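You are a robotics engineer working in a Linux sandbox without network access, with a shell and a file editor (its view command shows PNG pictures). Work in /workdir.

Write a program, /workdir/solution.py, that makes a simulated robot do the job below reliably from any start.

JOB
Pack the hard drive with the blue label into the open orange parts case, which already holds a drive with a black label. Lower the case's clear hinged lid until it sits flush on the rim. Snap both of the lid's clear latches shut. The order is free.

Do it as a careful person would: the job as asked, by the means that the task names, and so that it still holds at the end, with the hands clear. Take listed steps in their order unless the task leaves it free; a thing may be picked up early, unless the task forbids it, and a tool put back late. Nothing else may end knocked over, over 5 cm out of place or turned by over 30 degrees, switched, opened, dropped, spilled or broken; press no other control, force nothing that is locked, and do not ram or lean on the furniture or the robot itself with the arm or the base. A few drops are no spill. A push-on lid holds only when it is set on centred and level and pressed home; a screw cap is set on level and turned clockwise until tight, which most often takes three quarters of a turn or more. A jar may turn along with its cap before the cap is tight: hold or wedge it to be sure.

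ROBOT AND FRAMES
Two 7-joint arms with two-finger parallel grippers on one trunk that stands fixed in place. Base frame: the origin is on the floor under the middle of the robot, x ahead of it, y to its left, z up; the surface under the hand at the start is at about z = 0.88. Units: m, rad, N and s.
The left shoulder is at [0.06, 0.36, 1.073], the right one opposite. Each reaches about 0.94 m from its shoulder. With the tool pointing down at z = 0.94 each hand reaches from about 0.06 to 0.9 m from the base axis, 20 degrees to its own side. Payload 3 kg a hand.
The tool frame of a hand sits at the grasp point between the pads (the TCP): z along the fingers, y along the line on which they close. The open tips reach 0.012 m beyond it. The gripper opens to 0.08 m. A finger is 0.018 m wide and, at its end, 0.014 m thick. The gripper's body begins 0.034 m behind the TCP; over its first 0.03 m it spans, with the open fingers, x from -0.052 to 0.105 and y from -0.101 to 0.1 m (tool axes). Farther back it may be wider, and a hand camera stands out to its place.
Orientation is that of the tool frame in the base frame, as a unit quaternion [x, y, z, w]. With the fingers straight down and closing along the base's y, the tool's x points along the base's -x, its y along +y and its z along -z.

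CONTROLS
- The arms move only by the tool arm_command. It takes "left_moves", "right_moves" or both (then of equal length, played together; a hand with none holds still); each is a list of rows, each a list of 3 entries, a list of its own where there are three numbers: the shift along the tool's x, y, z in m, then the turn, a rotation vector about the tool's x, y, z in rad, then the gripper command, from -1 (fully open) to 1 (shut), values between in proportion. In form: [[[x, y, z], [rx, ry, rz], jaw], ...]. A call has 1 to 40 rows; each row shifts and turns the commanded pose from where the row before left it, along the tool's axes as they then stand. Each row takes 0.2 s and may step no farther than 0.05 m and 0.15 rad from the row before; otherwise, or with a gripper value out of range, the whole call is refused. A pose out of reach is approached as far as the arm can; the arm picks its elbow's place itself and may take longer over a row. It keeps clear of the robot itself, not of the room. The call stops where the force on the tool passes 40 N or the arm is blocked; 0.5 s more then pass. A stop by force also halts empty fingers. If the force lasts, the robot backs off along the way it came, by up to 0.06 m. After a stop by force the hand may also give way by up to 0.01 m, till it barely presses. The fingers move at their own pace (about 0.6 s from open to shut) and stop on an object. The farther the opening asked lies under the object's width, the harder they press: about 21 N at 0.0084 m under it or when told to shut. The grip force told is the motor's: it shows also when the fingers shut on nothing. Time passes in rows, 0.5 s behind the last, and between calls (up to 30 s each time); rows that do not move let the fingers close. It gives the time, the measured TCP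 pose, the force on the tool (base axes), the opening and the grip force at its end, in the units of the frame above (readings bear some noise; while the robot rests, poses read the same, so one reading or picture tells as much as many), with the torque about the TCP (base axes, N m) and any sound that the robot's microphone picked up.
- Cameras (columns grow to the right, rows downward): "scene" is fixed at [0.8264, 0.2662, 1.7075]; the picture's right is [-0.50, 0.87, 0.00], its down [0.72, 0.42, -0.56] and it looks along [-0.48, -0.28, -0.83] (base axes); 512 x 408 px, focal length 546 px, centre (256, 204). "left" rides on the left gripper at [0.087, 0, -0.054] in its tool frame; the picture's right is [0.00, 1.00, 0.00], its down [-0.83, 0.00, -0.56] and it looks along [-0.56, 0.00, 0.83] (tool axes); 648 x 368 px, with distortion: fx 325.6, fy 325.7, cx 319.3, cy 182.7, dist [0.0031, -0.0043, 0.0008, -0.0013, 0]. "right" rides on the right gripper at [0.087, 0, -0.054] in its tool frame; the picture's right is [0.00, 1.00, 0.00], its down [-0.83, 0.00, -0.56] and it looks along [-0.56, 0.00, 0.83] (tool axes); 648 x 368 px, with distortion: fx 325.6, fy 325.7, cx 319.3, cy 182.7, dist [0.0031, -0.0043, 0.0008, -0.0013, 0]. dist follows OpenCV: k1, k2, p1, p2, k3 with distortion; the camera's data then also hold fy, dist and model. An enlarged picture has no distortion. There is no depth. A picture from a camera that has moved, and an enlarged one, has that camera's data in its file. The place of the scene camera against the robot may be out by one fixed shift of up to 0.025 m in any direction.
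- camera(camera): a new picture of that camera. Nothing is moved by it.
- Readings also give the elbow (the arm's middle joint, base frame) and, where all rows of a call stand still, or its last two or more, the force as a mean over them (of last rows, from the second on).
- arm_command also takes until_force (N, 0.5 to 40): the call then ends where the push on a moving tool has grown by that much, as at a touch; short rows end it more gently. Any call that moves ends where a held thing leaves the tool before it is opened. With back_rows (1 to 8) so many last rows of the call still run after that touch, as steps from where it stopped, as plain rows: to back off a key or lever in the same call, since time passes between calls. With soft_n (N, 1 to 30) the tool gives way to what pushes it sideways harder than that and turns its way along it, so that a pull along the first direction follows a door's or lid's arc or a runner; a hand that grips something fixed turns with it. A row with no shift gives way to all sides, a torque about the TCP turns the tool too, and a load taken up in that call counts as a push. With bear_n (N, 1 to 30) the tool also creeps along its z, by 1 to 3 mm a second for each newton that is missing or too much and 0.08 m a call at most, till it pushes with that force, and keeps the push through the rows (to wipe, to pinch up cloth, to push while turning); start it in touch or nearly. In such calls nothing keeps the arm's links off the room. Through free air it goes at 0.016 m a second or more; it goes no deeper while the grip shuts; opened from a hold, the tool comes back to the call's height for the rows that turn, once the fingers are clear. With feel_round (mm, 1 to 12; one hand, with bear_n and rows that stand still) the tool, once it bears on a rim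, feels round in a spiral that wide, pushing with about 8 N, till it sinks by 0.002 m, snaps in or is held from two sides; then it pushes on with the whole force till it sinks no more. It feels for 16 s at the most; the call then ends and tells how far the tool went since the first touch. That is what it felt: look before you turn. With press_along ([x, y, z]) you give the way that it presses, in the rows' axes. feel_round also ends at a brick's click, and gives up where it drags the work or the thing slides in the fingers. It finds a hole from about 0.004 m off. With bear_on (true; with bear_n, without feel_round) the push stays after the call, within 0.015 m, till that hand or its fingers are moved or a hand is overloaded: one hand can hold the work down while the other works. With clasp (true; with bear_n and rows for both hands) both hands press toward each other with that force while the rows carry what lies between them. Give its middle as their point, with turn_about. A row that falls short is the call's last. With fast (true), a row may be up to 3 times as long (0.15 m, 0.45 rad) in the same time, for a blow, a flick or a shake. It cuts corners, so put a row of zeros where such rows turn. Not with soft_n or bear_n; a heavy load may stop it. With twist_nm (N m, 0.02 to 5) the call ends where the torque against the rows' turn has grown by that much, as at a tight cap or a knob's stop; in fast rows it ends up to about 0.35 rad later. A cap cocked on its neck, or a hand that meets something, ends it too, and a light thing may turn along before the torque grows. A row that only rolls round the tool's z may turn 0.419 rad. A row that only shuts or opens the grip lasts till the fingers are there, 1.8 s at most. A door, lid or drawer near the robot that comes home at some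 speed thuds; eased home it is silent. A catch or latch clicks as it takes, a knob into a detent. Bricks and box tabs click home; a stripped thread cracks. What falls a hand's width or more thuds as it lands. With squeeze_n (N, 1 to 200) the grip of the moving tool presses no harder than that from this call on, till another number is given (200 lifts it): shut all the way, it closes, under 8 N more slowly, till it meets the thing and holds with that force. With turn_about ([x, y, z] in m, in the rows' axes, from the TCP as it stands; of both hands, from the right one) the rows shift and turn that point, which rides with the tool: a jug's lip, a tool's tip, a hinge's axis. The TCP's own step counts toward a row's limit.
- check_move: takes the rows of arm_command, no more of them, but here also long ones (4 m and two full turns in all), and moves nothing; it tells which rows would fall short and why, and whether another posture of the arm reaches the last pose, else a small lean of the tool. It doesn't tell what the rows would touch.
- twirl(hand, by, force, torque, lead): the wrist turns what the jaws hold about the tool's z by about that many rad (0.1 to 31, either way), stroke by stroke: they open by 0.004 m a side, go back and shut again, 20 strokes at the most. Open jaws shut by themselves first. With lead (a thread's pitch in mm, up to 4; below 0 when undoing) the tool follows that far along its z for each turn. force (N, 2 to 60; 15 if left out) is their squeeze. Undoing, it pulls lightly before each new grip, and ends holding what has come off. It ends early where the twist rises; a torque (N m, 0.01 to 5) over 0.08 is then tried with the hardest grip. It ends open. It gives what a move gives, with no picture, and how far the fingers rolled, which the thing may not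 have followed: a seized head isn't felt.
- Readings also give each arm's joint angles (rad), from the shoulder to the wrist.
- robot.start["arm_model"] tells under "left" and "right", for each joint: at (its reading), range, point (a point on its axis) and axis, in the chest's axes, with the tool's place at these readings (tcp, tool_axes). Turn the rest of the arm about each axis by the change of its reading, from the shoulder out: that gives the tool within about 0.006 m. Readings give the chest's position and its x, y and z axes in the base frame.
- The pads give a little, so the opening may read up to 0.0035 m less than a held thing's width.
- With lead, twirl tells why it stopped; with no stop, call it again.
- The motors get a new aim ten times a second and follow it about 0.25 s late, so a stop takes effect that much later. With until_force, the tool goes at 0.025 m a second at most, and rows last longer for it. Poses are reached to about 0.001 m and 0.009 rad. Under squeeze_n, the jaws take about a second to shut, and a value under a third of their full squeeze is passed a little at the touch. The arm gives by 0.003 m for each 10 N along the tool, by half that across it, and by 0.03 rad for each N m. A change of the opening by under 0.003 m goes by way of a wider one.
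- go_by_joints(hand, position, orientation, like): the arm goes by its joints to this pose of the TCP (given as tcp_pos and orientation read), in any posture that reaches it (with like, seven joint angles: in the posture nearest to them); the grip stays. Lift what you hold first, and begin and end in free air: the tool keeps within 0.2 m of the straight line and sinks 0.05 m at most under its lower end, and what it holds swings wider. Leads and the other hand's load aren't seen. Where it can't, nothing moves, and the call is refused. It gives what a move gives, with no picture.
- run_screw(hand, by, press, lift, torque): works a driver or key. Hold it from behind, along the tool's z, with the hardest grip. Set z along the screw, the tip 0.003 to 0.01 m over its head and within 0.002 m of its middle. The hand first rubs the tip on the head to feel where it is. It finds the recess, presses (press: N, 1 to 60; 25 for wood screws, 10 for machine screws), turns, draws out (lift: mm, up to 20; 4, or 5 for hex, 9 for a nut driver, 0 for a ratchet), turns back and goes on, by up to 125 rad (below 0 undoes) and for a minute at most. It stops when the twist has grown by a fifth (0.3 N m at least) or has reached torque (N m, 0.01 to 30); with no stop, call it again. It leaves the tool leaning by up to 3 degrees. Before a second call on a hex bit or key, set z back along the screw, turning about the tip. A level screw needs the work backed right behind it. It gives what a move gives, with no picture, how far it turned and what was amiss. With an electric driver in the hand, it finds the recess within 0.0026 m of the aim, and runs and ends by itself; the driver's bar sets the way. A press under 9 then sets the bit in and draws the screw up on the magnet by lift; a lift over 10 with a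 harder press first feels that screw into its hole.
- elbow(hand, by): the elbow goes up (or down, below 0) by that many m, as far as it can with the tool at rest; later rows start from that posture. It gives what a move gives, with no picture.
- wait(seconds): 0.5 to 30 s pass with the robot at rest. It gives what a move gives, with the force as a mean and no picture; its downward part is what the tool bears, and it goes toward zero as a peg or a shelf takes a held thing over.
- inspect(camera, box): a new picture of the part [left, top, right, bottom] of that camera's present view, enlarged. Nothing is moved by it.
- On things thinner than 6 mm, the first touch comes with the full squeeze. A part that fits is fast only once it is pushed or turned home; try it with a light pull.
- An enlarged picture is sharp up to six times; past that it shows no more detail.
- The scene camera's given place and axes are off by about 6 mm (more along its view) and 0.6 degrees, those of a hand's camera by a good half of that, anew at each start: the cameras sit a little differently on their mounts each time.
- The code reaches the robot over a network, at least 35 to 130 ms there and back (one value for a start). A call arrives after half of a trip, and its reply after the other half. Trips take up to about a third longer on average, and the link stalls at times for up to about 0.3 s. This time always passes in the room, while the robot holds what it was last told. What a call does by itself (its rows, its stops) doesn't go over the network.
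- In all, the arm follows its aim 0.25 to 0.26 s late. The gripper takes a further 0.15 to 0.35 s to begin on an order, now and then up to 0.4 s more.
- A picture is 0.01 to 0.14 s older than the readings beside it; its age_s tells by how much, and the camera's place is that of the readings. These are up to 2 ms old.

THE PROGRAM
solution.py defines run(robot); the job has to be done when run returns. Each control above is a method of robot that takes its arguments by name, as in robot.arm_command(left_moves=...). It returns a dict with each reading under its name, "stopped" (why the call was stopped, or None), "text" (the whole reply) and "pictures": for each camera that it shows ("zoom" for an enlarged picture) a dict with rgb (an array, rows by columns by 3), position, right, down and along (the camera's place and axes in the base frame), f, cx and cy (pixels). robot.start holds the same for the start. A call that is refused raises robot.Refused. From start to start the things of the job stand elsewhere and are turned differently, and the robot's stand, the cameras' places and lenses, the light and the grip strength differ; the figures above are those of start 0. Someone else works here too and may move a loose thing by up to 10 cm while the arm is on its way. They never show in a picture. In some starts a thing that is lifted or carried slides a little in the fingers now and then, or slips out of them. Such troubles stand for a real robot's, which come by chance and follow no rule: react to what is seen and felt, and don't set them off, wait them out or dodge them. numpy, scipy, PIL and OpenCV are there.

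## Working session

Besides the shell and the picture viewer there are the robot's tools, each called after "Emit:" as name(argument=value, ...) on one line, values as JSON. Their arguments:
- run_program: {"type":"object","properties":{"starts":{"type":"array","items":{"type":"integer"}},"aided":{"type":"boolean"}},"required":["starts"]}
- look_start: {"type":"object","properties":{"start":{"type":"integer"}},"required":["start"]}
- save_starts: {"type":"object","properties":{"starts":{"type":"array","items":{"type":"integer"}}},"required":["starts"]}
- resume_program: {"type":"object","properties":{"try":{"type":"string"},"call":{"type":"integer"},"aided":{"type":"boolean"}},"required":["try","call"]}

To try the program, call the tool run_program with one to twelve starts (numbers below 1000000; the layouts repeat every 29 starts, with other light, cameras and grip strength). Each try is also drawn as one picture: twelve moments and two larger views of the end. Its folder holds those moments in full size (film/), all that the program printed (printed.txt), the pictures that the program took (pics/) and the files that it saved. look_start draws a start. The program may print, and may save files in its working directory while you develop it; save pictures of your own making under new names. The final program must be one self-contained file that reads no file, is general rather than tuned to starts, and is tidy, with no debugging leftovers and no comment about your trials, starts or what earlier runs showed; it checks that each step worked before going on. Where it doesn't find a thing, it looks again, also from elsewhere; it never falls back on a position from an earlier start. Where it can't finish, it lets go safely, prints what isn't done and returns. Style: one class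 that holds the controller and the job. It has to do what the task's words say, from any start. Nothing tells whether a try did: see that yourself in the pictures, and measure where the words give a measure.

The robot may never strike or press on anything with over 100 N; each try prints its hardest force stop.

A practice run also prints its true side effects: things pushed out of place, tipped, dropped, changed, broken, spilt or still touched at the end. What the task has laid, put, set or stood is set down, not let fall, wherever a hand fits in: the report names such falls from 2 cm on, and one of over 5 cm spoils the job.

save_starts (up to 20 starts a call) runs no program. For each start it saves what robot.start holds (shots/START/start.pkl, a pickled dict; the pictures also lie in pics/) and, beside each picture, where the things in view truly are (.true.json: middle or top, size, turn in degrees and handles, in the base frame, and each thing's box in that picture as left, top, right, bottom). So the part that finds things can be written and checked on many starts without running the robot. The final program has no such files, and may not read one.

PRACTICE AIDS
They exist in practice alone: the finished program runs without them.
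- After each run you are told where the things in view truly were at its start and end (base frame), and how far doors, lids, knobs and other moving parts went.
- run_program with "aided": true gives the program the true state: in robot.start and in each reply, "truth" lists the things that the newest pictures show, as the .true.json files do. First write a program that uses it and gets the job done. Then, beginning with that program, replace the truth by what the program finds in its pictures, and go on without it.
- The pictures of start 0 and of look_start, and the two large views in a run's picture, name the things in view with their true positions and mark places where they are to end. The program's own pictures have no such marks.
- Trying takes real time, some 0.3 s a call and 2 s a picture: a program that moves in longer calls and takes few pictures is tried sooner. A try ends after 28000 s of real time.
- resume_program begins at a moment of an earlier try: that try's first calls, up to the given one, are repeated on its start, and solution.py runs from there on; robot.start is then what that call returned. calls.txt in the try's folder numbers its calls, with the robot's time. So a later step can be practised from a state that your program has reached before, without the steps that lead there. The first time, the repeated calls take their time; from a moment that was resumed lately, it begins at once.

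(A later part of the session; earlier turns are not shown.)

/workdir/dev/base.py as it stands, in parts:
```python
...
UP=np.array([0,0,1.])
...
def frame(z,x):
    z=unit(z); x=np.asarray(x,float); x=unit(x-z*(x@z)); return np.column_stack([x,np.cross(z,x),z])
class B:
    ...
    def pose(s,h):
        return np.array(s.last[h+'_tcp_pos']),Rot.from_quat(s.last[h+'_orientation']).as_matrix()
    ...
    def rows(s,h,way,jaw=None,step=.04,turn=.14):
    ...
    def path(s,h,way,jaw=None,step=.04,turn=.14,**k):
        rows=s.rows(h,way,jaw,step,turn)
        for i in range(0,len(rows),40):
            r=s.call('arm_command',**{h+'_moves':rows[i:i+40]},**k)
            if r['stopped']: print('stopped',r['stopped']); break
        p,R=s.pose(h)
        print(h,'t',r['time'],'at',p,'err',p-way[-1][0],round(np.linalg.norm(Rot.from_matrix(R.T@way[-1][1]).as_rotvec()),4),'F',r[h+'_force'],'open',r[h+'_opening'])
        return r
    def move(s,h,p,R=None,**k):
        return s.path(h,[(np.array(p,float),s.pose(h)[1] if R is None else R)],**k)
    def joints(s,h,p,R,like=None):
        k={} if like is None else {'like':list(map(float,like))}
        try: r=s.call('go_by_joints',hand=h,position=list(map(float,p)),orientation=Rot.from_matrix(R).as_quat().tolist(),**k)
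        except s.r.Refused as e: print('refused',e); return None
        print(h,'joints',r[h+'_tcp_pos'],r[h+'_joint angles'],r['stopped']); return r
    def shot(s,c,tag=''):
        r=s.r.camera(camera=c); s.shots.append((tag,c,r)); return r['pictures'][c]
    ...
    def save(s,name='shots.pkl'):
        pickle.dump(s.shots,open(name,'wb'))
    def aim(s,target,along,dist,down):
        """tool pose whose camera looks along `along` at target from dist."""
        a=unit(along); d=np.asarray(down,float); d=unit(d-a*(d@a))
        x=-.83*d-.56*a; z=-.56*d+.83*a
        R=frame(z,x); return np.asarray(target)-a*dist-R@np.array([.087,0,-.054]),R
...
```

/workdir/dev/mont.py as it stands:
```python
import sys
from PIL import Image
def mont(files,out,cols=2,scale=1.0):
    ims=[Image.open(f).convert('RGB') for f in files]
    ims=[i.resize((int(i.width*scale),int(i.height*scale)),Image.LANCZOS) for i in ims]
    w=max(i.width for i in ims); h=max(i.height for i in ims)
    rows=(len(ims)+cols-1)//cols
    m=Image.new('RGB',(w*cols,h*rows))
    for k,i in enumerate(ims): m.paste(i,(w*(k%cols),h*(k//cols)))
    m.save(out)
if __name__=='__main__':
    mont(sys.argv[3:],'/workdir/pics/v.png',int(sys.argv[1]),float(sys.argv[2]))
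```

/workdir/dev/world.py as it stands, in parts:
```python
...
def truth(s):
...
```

```bash
cd /workdir; python3 dev/mont.py 3 1 runs/009_start27/pics/000_left.png shots/{11,22,8,25,7}/pics/000_right.png shots/{22,8,25}/pics/000_left.png
```

```text
(no output)
```

View /workdir/pics/v.png

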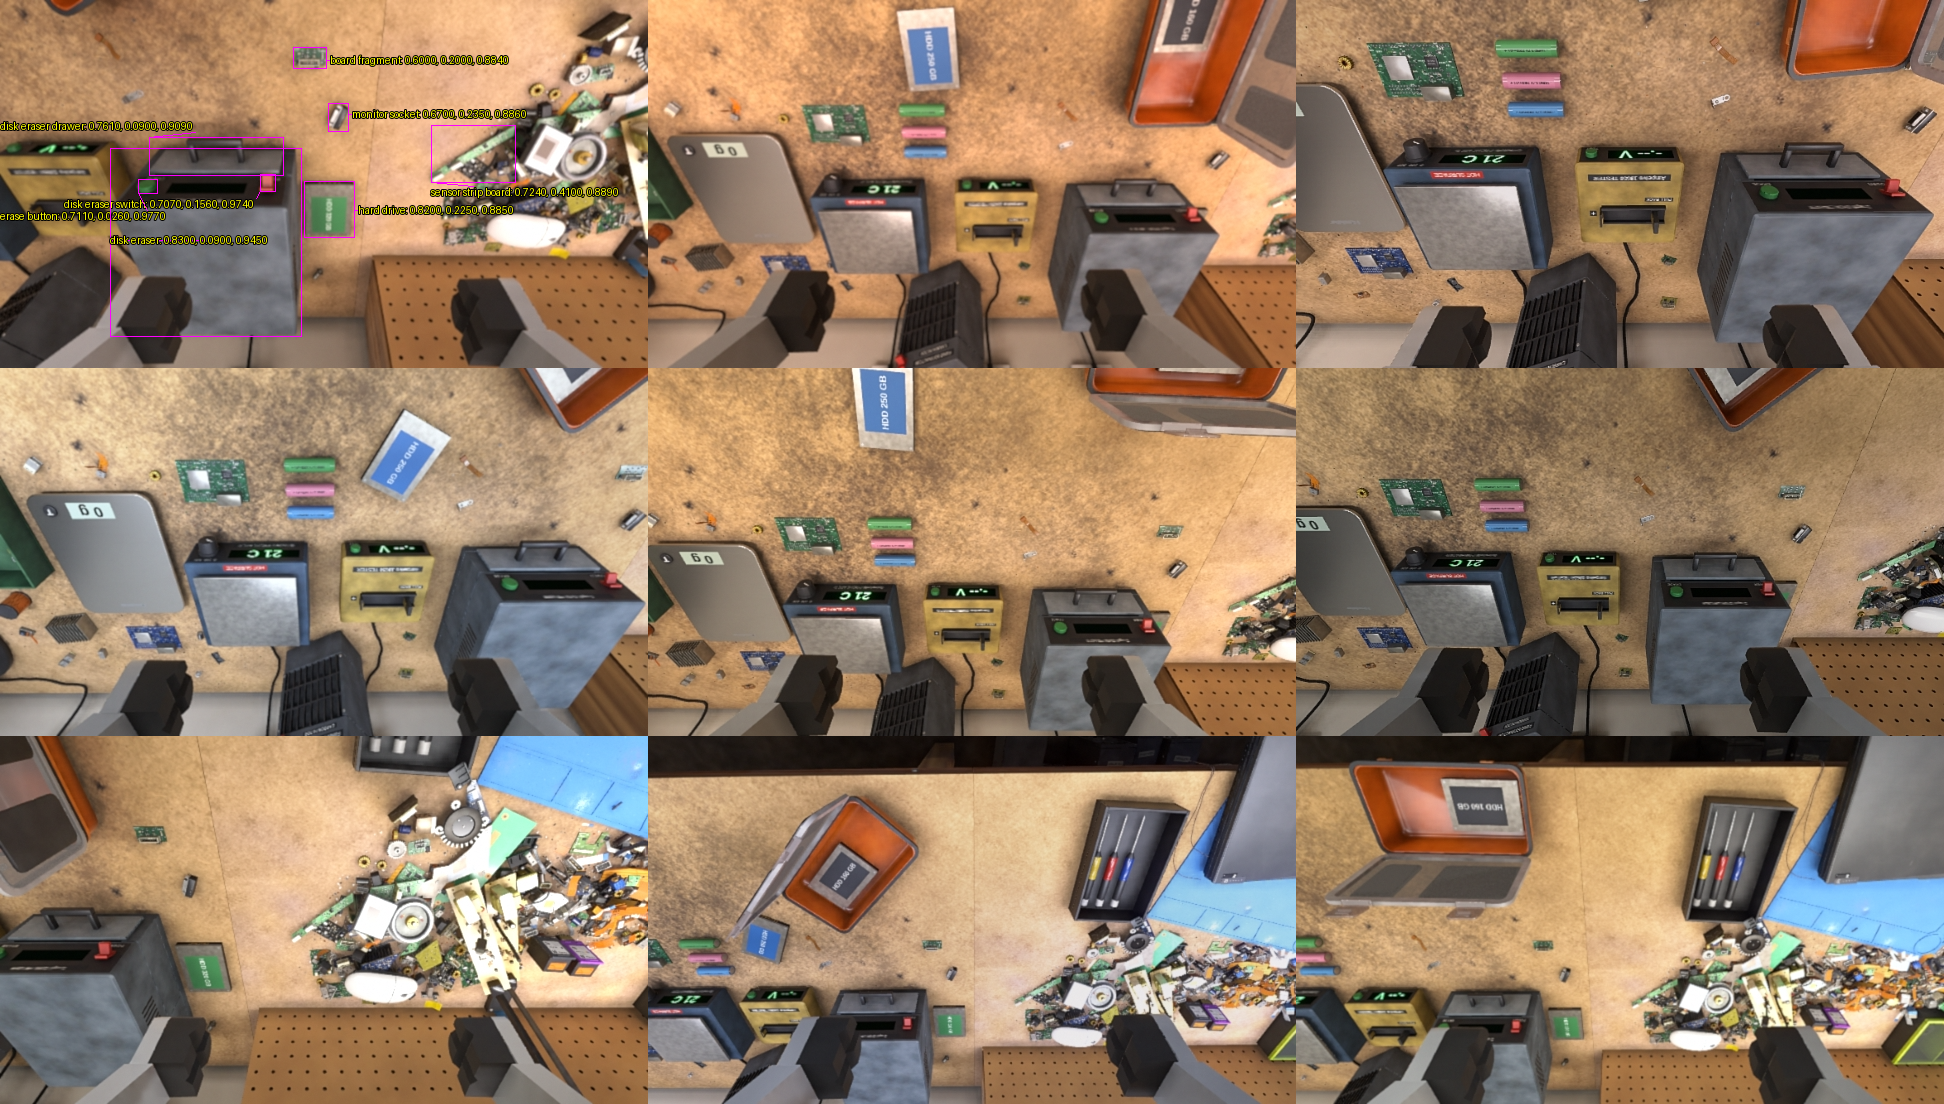

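```bash
cd /workdir; python3 - <<'E' > dev/lay.py
import sys; sys.path.insert(0,'dev')
from world import *
print('LAY=',[(np.round(truth(s)[0],3).tolist(),np.round(truth(s)[1],3).tolist()) for s in range(29)])
E
cat > dev/e6.py <<'E'
def RZ(a): return Rot.from_rotvec([0,0,a]).as_matrix()
def tool(yaw,lean):   # yaw 0: camera toward the robot
    return RZ(yaw)@frame([np.sin(lean),0,-np.cos(lean)],[-1,0,0])
def run(robot):
    import time
    b=B(robot)
    b.move('left',[.3,.58,1.25]); b.move('right',[.3,-.58,1.25])
    def chk(h,way):
        p,R=b.pose(h); rows=[]
        for p1,R1 in way:
            rows.append([(R.T@(p1-p)).tolist(),Rot.from_matrix(R.T@R1).as_rotvec().tolist(),-1]); p,R=p1,R1
        return robot.check_move(**{h+'_moves':rows})
    shown=0
    for s,(c,d) in enumerate(LAY):
        out=[]
        for h in ('right','left'):
            y0=(c[2]+np.pi/2+np.pi)%(2*np.pi)-np.pi
            for yaw in (y0,y0-2*np.pi*np.sign(y0)):
                if abs(yaw)>4.6: continue
                P=np.array([c[0],c[1],.907]); l=np.radians(12)
                r=chk(h,[(P+[0,0,.25],tool(yaw/2,l)),(P+[0,0,.1],tool(yaw,l)),(P,tool(yaw,l))])
                if shown<1 or (shown<4 and 'short' in r['text'] and s>1): print(s,r); shown+=1
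                out.append(f"{h[0]}{np.degrees(yaw):.0f}:{r['text'][:28]}")
        print(s,c[:2],out)
E
cat dev/base.py dev/lay.py dev/e6.py > solution.py
```

```text
(no output)
```

Emit:
run_program(starts=[0])

```text
start 0: the program ran to its end; ended at 19 s after 88 calls; force stops 0; side effects: none; picture: runs/010_start0/film.png
truly, at the start (base frame, m): hard drive middle [0.442, -0.004, 0.885], turned 4.0 degrees; orange parts case top [0.586, 0.138, 0.883], turned -84.0 degrees; parts case lid middle [0.647, 0.144, 0.988], turned to 92.0 degrees (shut 0.0, open 92.0); left case latch middle [0.642, 0.204, 1.064], turned to 80.0 degrees (shut 0.0, open 80.0); right case latch middle [0.655, 0.083, 1.064], turned to 80.0 degrees (shut 0.0, open 80.0); hard drive middle [0.582, 0.174, 0.889], turned -84.0 degrees; parts case middle [0.584, 0.138, 0.903], turned -84.0 degrees; precision screwdriver middle [0.53, 0.521, 0.891], turned -93.0 degrees; board fragment middle [0.7, 0.25, 0.884], turned -90.0 degrees; precision screwdriver middle [0.531, 0.547, 0.891], turned -93.0 degrees; disk eraser switch middle [0.807, 0.206, 0.974], turned to -22.0 degrees (shut -22.0, open 22.0); screwdriver tray middle [0.532, 0.559, 0.9], turned -93.0 degrees; precision screwdriver middle [0.533, 0.573, 0.891], turned -93.0 degrees; monitor socket middle [0.77, 0.285, 0.886], turned -23.0 degrees; plastic offcut middle [0.627, 0.601, 0.922], turned -145.0 degrees; board fragment middle [0.667, 0.557, 0.896], turned 131.0 degrees
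truly, at the end (base frame, m): hard drive middle [0.442, -0.004, 0.885], turned 4.0 degrees; orange parts case top [0.586, 0.138, 0.883], turned -84.0 degrees; parts case lid middle [0.647, 0.144, 0.988], turned to 92.0 degrees (shut 0.0, open 92.0); left case latch middle [0.642, 0.204, 1.064], turned to 80.0 degrees (shut 0.0, open 80.0); right case latch middle [0.655, 0.083, 1.064], turned to 80.0 degrees (shut 0.0, open 80.0); antenna lead middle [0.443, 0.664, 0.87]; screwdriver tray middle [0.532, 0.559, 0.9], turned -93.0 degrees; antenna lead middle [0.463, 0.658, 0.868]; precision screwdriver middle [0.531, 0.547, 0.891], turned -93.0 degrees; precision screwdriver middle [0.53, 0.521, 0.891], turned -93.0 degrees; precision screwdriver middle [0.533, 0.573, 0.891], turned -93.0 degrees; plastic offcut middle [0.627, 0.601, 0.922], turned -145.0 degrees
truly, parts that move: parts case lid turns from 0 (shut) to 92 (open) degrees: 92 at the start, 92 to 92 on the way, 92 at the end; left case latch turns from 0 (shut) to 80 (open) degrees: 80 at the start, 80 to 80 on the way, 80 at the end; right case latch turns from 0 (shut) to 80 (open) degrees: 80 at the start, 80 to 80 on the way, 80 at the end; disk eraser switch turns from -22 (shut) to 22 (open) degrees: -22 at the start, -22 to -22 on the way, -22 at the end
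reach', 'l-83:every row is in reach']
7 [0.396, 0.169] ['r-140:right hand would fall short:', 'r220:every row is in reach', 'l-140:every row is in reach', 'l220:left hand would fall short: ']
8 [0.527, 0.142] ['r-134:right hand would fall short:', 'r226:every row is in reach', 'l-134:every row is in reach', 'l226:left hand would fall short: ']
9 [0.465, -0.102] ['r-79:every row is in reach', 'l-79:every row is in reach']
10 [0.471, 0.067] ['r11:every row is in reach', 'l11:every row is in reach']
11 [0.541, 0.109] ['r92:every row is in reach', 'l92:every row is in reach']
12 [0.477, 0.172] ['r-144:right hand would fall short:', 'r216:every row is in reach', 'l-144:every row is in reach', 'l216:left hand would fall short: ']
13 [0.496, 0.033] ['r-121:right hand would fall short:', 'r239:every row is in reach', 'l-121:every row is in reach', 'l239:left hand would fall short: ']
14 [0.427, 0.161] ['r144:every row is in reach', 'r-216:right hand would fall short:', 'l144:every row is in reach', 'l-216:every row is in reach']
15 [0.564, 0.26] ['r-4:right hand would fall short:', 'l-4:every row is in reach']
16 [0.418, -0.124] ['r103:every row is in reach', 'r-257:right hand would fall short:', 'l103:every row is in reach', 'l-257:every row is in reach']
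17 [0.491, -0.048] ['r7:every row is in reach', 'l7:every row is in reach']
18 [0.515, 0.298] ['r-25:right hand would fall short:', 'l-25:every row is in reach']
19 [0.488, 0.028] ['r-143:right hand would fall short:', 'r217:every row is in reach', 'l-143:every row is in reach', 'l217:left hand would fall short: ']
20 [0.484, 0.218] ['r36:every row is in reach', 'l36:every row is in reach']
21 [0.481, 0.141] ['r161:every row is in reach', 'r-199:right hand would fall short:', 'l161:left hand would fall short: ', 'l-199:every row is in reach']
22 [0.502, 0.085] ['r96:every row is in reach', 'l96:every row is in reach']
23 [0.466, 0.047] ['r-11:every row is in reach', 'l-11:every row is in reach']
24 [0.474, 0.075] ['r-6:every row is in reach', 'l-6:every row is in reach']
25 [0.396, 0.217] ['r-1:every row is in reach', 'l-1:every row is in reach']
26 [0.479, 0.235] ['r150:every row is in reach', 'r-210:right hand would fall short:', 'l150:every row is in reach', 'l-210:every row is in reach']
27 [0.44, -0.019] ['r115:every row is in reach', 'r-245:right hand would fall short:', 'l115:every row is in reach', 'l-245:every row is in reach']
28 [0.46, 0.248] ['r-9:every row is in reach', 'l-9:every row is in reach']
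```

```bash
cd /workdir; head -14 runs/010_start0/printed.txt | cut -c1-900
```

```text
stopped stopped in row 9 (left hand): the arm was blocked (hand on something outside); the commanded pose is now the measured one
left t 2.5 at [0.3231 0.5472 1.2454] err [ 0.0231 -0.0328 -0.0046] 0.011 F [0.2, -0.1, -0.4] open 0.0799
right t 6.7 at [ 0.3003 -0.5787  1.2494] err [ 0.0003  0.0013 -0.0006] 0.0 F [-0.7, 0.6, 0.2] open 0.0802
0 {'stopped': None, 'text': 'every row is in reach', 'every row is in reach': '', 'pictures': {}}
0 [0.586, 0.138] ['r6:every row is in reach', 'l6:every row is in reach']
1 [0.499, 0.172] ['r35:every row is in reach', 'l35:every row is in reach']
2 {'stopped': None, 'text': 'right hand would fall short: row 1, 2, 3 (row 1: joint 7 at its end (1 is at the shoulder); short by 0.068 m and 0.175 rad; another posture of the arm reaches the last pose)', 'right hand would fall short': 'row 1, 2, 3 (row 1: joint 7 at its end (1 is at the shoulder); short by 0.068 m and 0.175 rad; another posture of the arm reaches the last pose)', 'pictures': {}}
2 [0.51, 0.192] ['r137:every row is in reach', 'r-223:right hand would fall short:', 'l137:every row is in reach', 'l-223:every row is in reach']
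3 {'stopped': None, 'text': 'right hand would fall short: row 1, 2, 3 (row 1: joint 7 at its end (1 is at the shoulder); short by 0.094 m and 0.175 rad; another posture of the arm reaches the last pose)', 'right hand would fall short': 'row 1, 2, 3 (row 1: joint 7 at its end (1 is at the shoulder); short by 0.094 m and 0.175 rad; another posture of the arm reaches the last pose)', 'pictures': {}}
3 {'stopped': None, 'text': 'left hand would fall short: row 2, 3 (row 2: joint 2, 7 at its end (1 is at the shoulder); short by 0.004 m and 0.035 rad; another posture of the arm reaches the last pose)', 'left hand would fall short': 'row 2, 3 (row 2: joint 2, 7 at its end (1 is at the shoulder); short by 0.004 m and 0.035 rad; another posture of the arm reaches the last pose)', 'pictures': {}}
3 [0.457, 0.303] ['r171:every row is in reach', 'r-189:right hand would fall short:', 'l171:left hand would fall short: ', 'l-189:every row is in reach']
4 [0.51, 0.068] ['r164:every row is in reach', 'r-196:right hand would fall short:', 'l164:left hand would fall short: ', 'l-196:every row is in reach']
5 [0.495, 0.162] ['r156:every row is in reach', 'r-204:right hand would fall short:', 'l156:left hand would fall short: ', 'l-204:every row is in reach']
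6 [0.477, 0.039] ['r-83:every row is in reach', 'l-83:every row is in reach']
```

```bash
cd /workdir; python3 dev/mont.py 2 1 runs/010_start0/film/{00,11}*.png; python3 -c "
from PIL import Image
print(Image.open('runs/010_start0/film.png').size)
i=Image.open('runs/010_start0/film.png'); w,h=i.size
i.crop((0,h*0.5,w,h)).save('pics/v.png')"
```

```text
(1280, 1000)
```

View /workdir/pics/v.png

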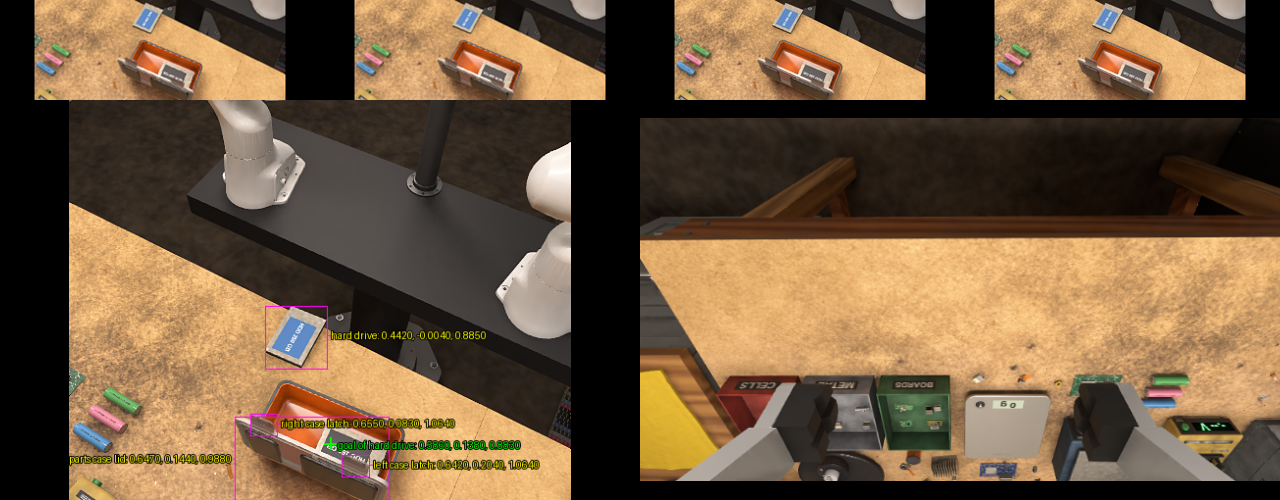

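```bash
cd /workdir; cat > dev/e7.py <<'E'
def run(robot):
    b=B(robot)
    p,R=b.aim([.45,.6,1.3],[0,1,0],.9,UP); print(p)
    b.joints('right',p,R); b.shot('right')
    r=b.move('left',[.3,.58,1.25],step=.02); print(r['text']); b.shot('right')
    b.move('left',[.5,.3,1.25])
    b.joints('right',[.45,-.3,1.25],frame(-UP,[-1,0,0]))
    p,R=b.aim([.45,-.6,1.3],[0,-1,0],.9,UP); print(p)
    b.joints('left',p,R); b.shot('left')
E
cat dev/base.py dev/e7.py > solution.py
```

```text
(no output)
```

Emit:
run_program(starts=[0])

```text
start 0: the program ran to its end; ended at 18 s after 8 calls; force stops 0; side effects: none; picture: runs/011_start0/film.png
truly, at the start (base frame, m): hard drive middle [0.442, -0.004, 0.885], turned 4.0 degrees; orange parts case top [0.586, 0.138, 0.883], turned -84.0 degrees; parts case lid middle [0.647, 0.144, 0.988], turned to 92.0 degrees (shut 0.0, open 92.0); left case latch middle [0.642, 0.204, 1.064], turned to 80.0 degrees (shut 0.0, open 80.0); right case latch middle [0.655, 0.083, 1.064], turned to 80.0 degrees (shut 0.0, open 80.0); hard drive middle [0.582, 0.174, 0.889], turned -84.0 degrees; parts case middle [0.584, 0.138, 0.903], turned -84.0 degrees; precision screwdriver middle [0.53, 0.521, 0.891], turned -93.0 degrees; board fragment middle [0.7, 0.25, 0.884], turned -90.0 degrees; precision screwdriver middle [0.531, 0.547, 0.891], turned -93.0 degrees; disk eraser switch middle [0.807, 0.206, 0.974], turned to -22.0 degrees (shut -22.0, open 22.0); screwdriver tray middle [0.532, 0.559, 0.9], turned -93.0 degrees; precision screwdriver middle [0.533, 0.573, 0.891], turned -93.0 degrees; monitor socket middle [0.77, 0.285, 0.886], turned -23.0 degrees; plastic offcut middle [0.627, 0.601, 0.922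], turned -145.0 degrees; board fragment middle [0.667, 0.557, 0.896], turned 131.0 degrees
truly, at the end (base frame, m): hard drive middle [0.442, -0.004, 0.885], turned 4.0 degrees; orange parts case top [0.586, 0.138, 0.883], turned -84.0 degrees; parts case lid middle [0.647, 0.144, 0.988], turned to 92.0 degrees (shut 0.0, open 92.0); left case latch middle [0.642, 0.204, 1.064], turned to 80.0 degrees (shut 0.0, open 80.0); right case latch middle [0.655, 0.083, 1.064], turned to 80.0 degrees (shut 0.0, open 80.0); lithium cell middle [0.685, -0.18, 0.889], turned -90.0 degrees
truly, parts that move: parts case lid turns from 0 (shut) to 92 (open) degrees: 92 at the start, 92 to 92 on the way, 92 at the end; left case latch turns from 0 (shut) to 80 (open) degrees: 80 at the start, 80 to 80 on the way, 80 at the end; right case latch turns from 0 (shut) to 80 (open) degrees: 80 at the start, 80 to 80 on the way, 80 at the end; disk eraser switch turns from -22 (shut) to 22 (open) degrees: -22 at the start, -22 to -22 on the way, -22 at the end
[ 0.45   -0.2066  1.3419]
right joints [0.4501, -0.2066, 1.3416] [0.689, -0.623, -0.496, 2.147, 0.681, 1.339, -1.419] None
stopped stopped in row 17 (left hand): the arm was blocked (hand on something outside); the commanded pose is now the measured one
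left t 7.7 at [0.3219 0.5501 1.2451] err [ 0.0219 -0.0299 -0.0049] 0.0242 F [-0.4, -0.7, 0.6] open 0.0799
time: 7.7
left_tcp_pos: [0.3219, 0.5501, 1.2451]
left_orientation: [0.009, 1.0, 0.004, -0.007]
left_force: [-0.4, -0.7, 0.6]
left_wrist_torque: [0.01, 0.01, -0.01]
left_opening: 0.0799
left_grip_force: 0.1
left_joint angles: [-0.164, -0.763, -0.293, 2.271, -0.213, 1.621, -0.405]
left_elbow: [-0.1029, 0.3566, 1.3566]
right_tcp_pos: [0.4509, -0.2068, 1.3411]
right_orientation: [0.625, -0.624, -0.335, -0.329]
right_force: [-0.5, -0.4, 0.7]
right_wrist_torque: [-0.01, 0.01, 0.0]
right_opening: 0.0802
right_grip_force: 0.1
right_joint angles: [0.689, -0.621, -0.494, 2.147, 0.681, 1.339, -1.419]
right_elbow: [-0.0122, -0.472, 1.3713]
left joints allow a turn about the tool's z of: [4.363, -4.014]
the left wrist leant on something, up to 40 N
chest position: [0.0005, -0.0005, 1.0731]
chest axes: [[1.0, 0.0001, -0.0004], [-0.0001, 1.0, 0.0007], [0.0004, -0.0007, 1.0]]
hardest press of base, trunk or arm so far: 39 N
stops so far: 1
stopped in row 17 (left hand): the arm was blocked (hand on something outside); the commanded pose is now the measured one
left t 10.8 at [0.5002 0.3035 1.2508] err [0.0002 0.0035 0.0008] 0.006 F [-0.2, 0.3, 0.0] open 0.0799
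right joints [0.4499, -0.3001, 1.25] [-0.569, -0.606, 0.511, 2.103, 0.284, 1.583, -0.136] None
[0.45   0.2066 1.3419]
left joints [0.4501, 0.2066, 1.3423] [0.667, -0.62, -0.48, 2.147, 0.689, 1.34, -1.428] None
```

```bash
cd /workdir; ls runs/011_start0/pics/*.png; python3 - <<'E'
from PIL import Image
import glob
f=[x for x in sorted(glob.glob('runs/011_start0/pics/*.png')) if '000_' not in x]
m=Image.new('RGB',(648*2,368*2))
for k,i in enumerate(f): m.paste(Image.open(i).rotate(180),(648*(k%2),368*(k//2)))
m.save('pics/v.png')
E
```

```text
runs/011_start0/pics/000_left.png
runs/011_start0/pics/000_right.png
runs/011_start0/pics/000_scene.png
runs/011_start0/pics/002_right.png
runs/011_start0/pics/005_right.png
runs/011_start0/pics/010_left.png
```

View /workdir/pics/v.png

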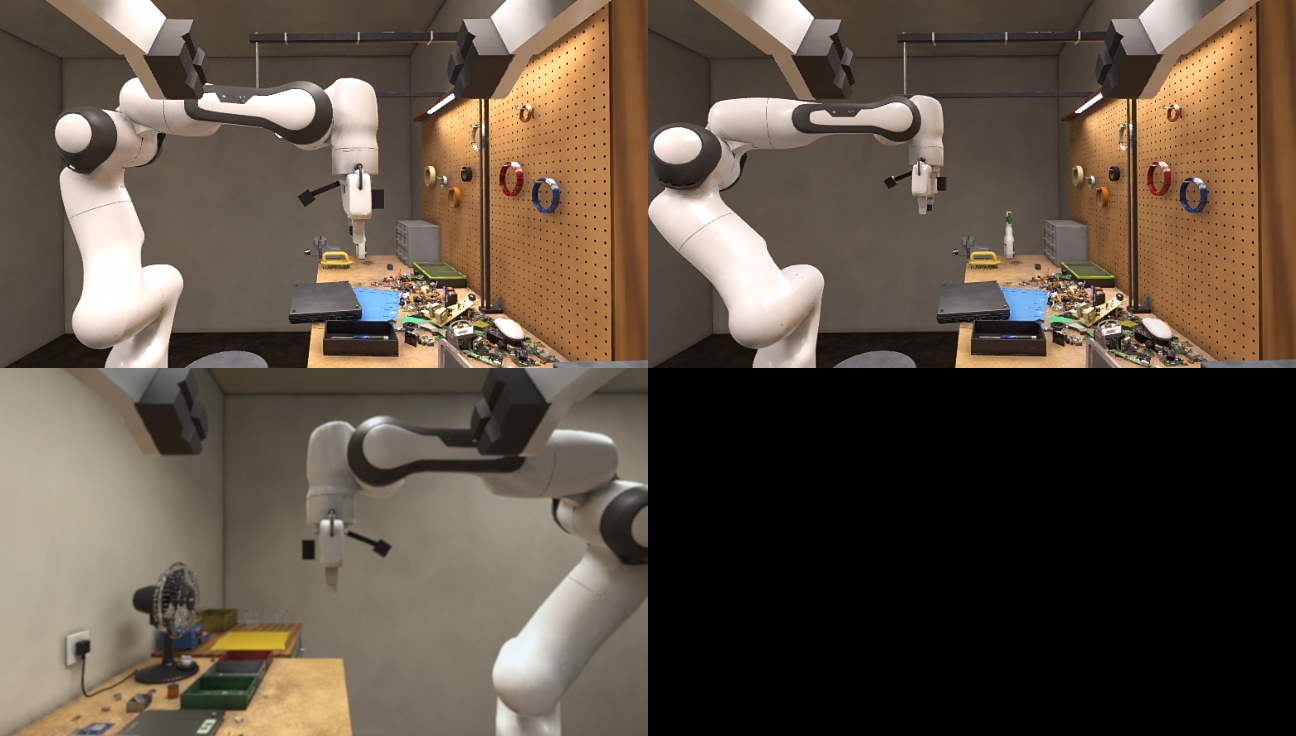

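```bash
cd /workdir; cat > dev/e7.py <<'E'
def run(robot):
    b=B(robot)
    b.move('left',[.45,.42,1.08])
    r=b.move('left',[.22,.58,1.06]); print(r['left_joint angles'],r['left_elbow'])
    for q in ([.35,-.1,1.35],[.7,.0,1.35]):
        a=np.array([.25,.62,1.5])-q
        p,R=b.aim([.25,.62,1.5],a,np.linalg.norm(a),UP); print(p)
        b.joints('right',p,R); b.shot('right')
E
cat dev/base.py dev/e7.py > solution.py
```

```text
(no output)
```

Emit:
run_program(starts=[0])

```text
start 0: the program ran to its end; ended at 8 s after 6 calls; force stops 0; side effects: none; picture: runs/012_start0/film.png
truly, at the start (base frame, m): hard drive middle [0.442, -0.004, 0.885], turned 4.0 degrees; orange parts case top [0.586, 0.138, 0.883], turned -84.0 degrees; parts case lid middle [0.647, 0.144, 0.988], turned to 92.0 degrees (shut 0.0, open 92.0); left case latch middle [0.642, 0.204, 1.064], turned to 80.0 degrees (shut 0.0, open 80.0); right case latch middle [0.655, 0.083, 1.064], turned to 80.0 degrees (shut 0.0, open 80.0); hard drive middle [0.582, 0.174, 0.889], turned -84.0 degrees; parts case middle [0.584, 0.138, 0.903], turned -84.0 degrees; precision screwdriver middle [0.53, 0.521, 0.891], turned -93.0 degrees; board fragment middle [0.7, 0.25, 0.884], turned -90.0 degrees; precision screwdriver middle [0.531, 0.547, 0.891], turned -93.0 degrees; disk eraser switch middle [0.807, 0.206, 0.974], turned to -22.0 degrees (shut -22.0, open 22.0); screwdriver tray middle [0.532, 0.559, 0.9], turned -93.0 degrees; precision screwdriver middle [0.533, 0.573, 0.891], turned -93.0 degrees; monitor socket middle [0.77, 0.285, 0.886], turned -23.0 degrees; plastic offcut middle [0.627, 0.601, 0.922], turned -145.0 degrees; board fragment middle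 [0.667, 0.557, 0.896], turned 131.0 degrees
truly, at the end (base frame, m): hard drive middle [0.442, -0.004, 0.885], turned 4.0 degrees; orange parts case top [0.586, 0.138, 0.883], turned -84.0 degrees; parts case lid middle [0.647, 0.144, 0.988], turned to 92.0 degrees (shut 0.0, open 92.0); left case latch middle [0.642, 0.204, 1.064], turned to 80.0 degrees (shut 0.0, open 80.0); right case latch middle [0.655, 0.083, 1.064], turned to 80.0 degrees (shut 0.0, open 80.0); antenna lead middle [0.443, 0.664, 0.87]; antenna lead middle [0.463, 0.658, 0.868]; screwdriver tray middle [0.532, 0.559, 0.9], turned -93.0 degrees; laptop middle [0.434, 0.843, 0.894], turned -86.0 degrees; precision screwdriver middle [0.533, 0.573, 0.891], turned -93.0 degrees; precision screwdriver middle [0.531, 0.547, 0.891], turned -93.0 degrees; precision screwdriver middle [0.53, 0.521, 0.891], turned -93.0 degrees; plastic offcut middle [0.627, 0.601, 0.922], turned -145.0 degrees
truly, parts that move: parts case lid turns from 0 (shut) to 92 (open) degrees: 92 at the start, 92 to 92 on the way, 92 at the end; left case latch turns from 0 (shut) to 80 (open) degrees: 80 at the start, 80 to 80 on the way, 80 at the end; right case latch turns from 0 (shut) to 80 (open) degrees: 80 at the start, 80 to 80 on the way, 80 at the end; disk eraser switch turns from -22 (shut) to 22 (open) degrees: -22 at the start, -22 to -22 on the way, -22 at the end
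left t 1.6 at [0.4501 0.4207 1.0808] err [0.0001 0.0007 0.0008] 0.002 F [0.2, -0.7, -0.4] open 0.0799
left t 4.0 at [0.2201 0.5792 1.0584] err [ 0.0001 -0.0008 -0.0016] 0.002 F [-0.5, 0.4, -0.1] open 0.0799
[-0.456, -1.018, -0.442, 2.855, -0.387, 1.279, -0.583] [-0.1613, 0.2923, 1.3023]
[ 0.3386 -0.0178  1.4099]
right joints [0.3386, -0.0185, 1.4104] [0.527, -0.641, 0.01, 2.173, 1.145, 1.22, -1.377] None
[0.6509 0.0677 1.4091]
refused it found no way there; nothing moved
```

```bash
cd /workdir; python3 dev/mont.py 2 1 $(ls runs/012_start0/pics/*.png | grep -v 000_); ls runs/012_start0/pics/*.png
```

```text
runs/012_start0/pics/000_left.png
runs/012_start0/pics/000_right.png
runs/012_start0/pics/000_scene.png
runs/012_start0/pics/005_right.png
runs/012_start0/pics/007_right.png
```

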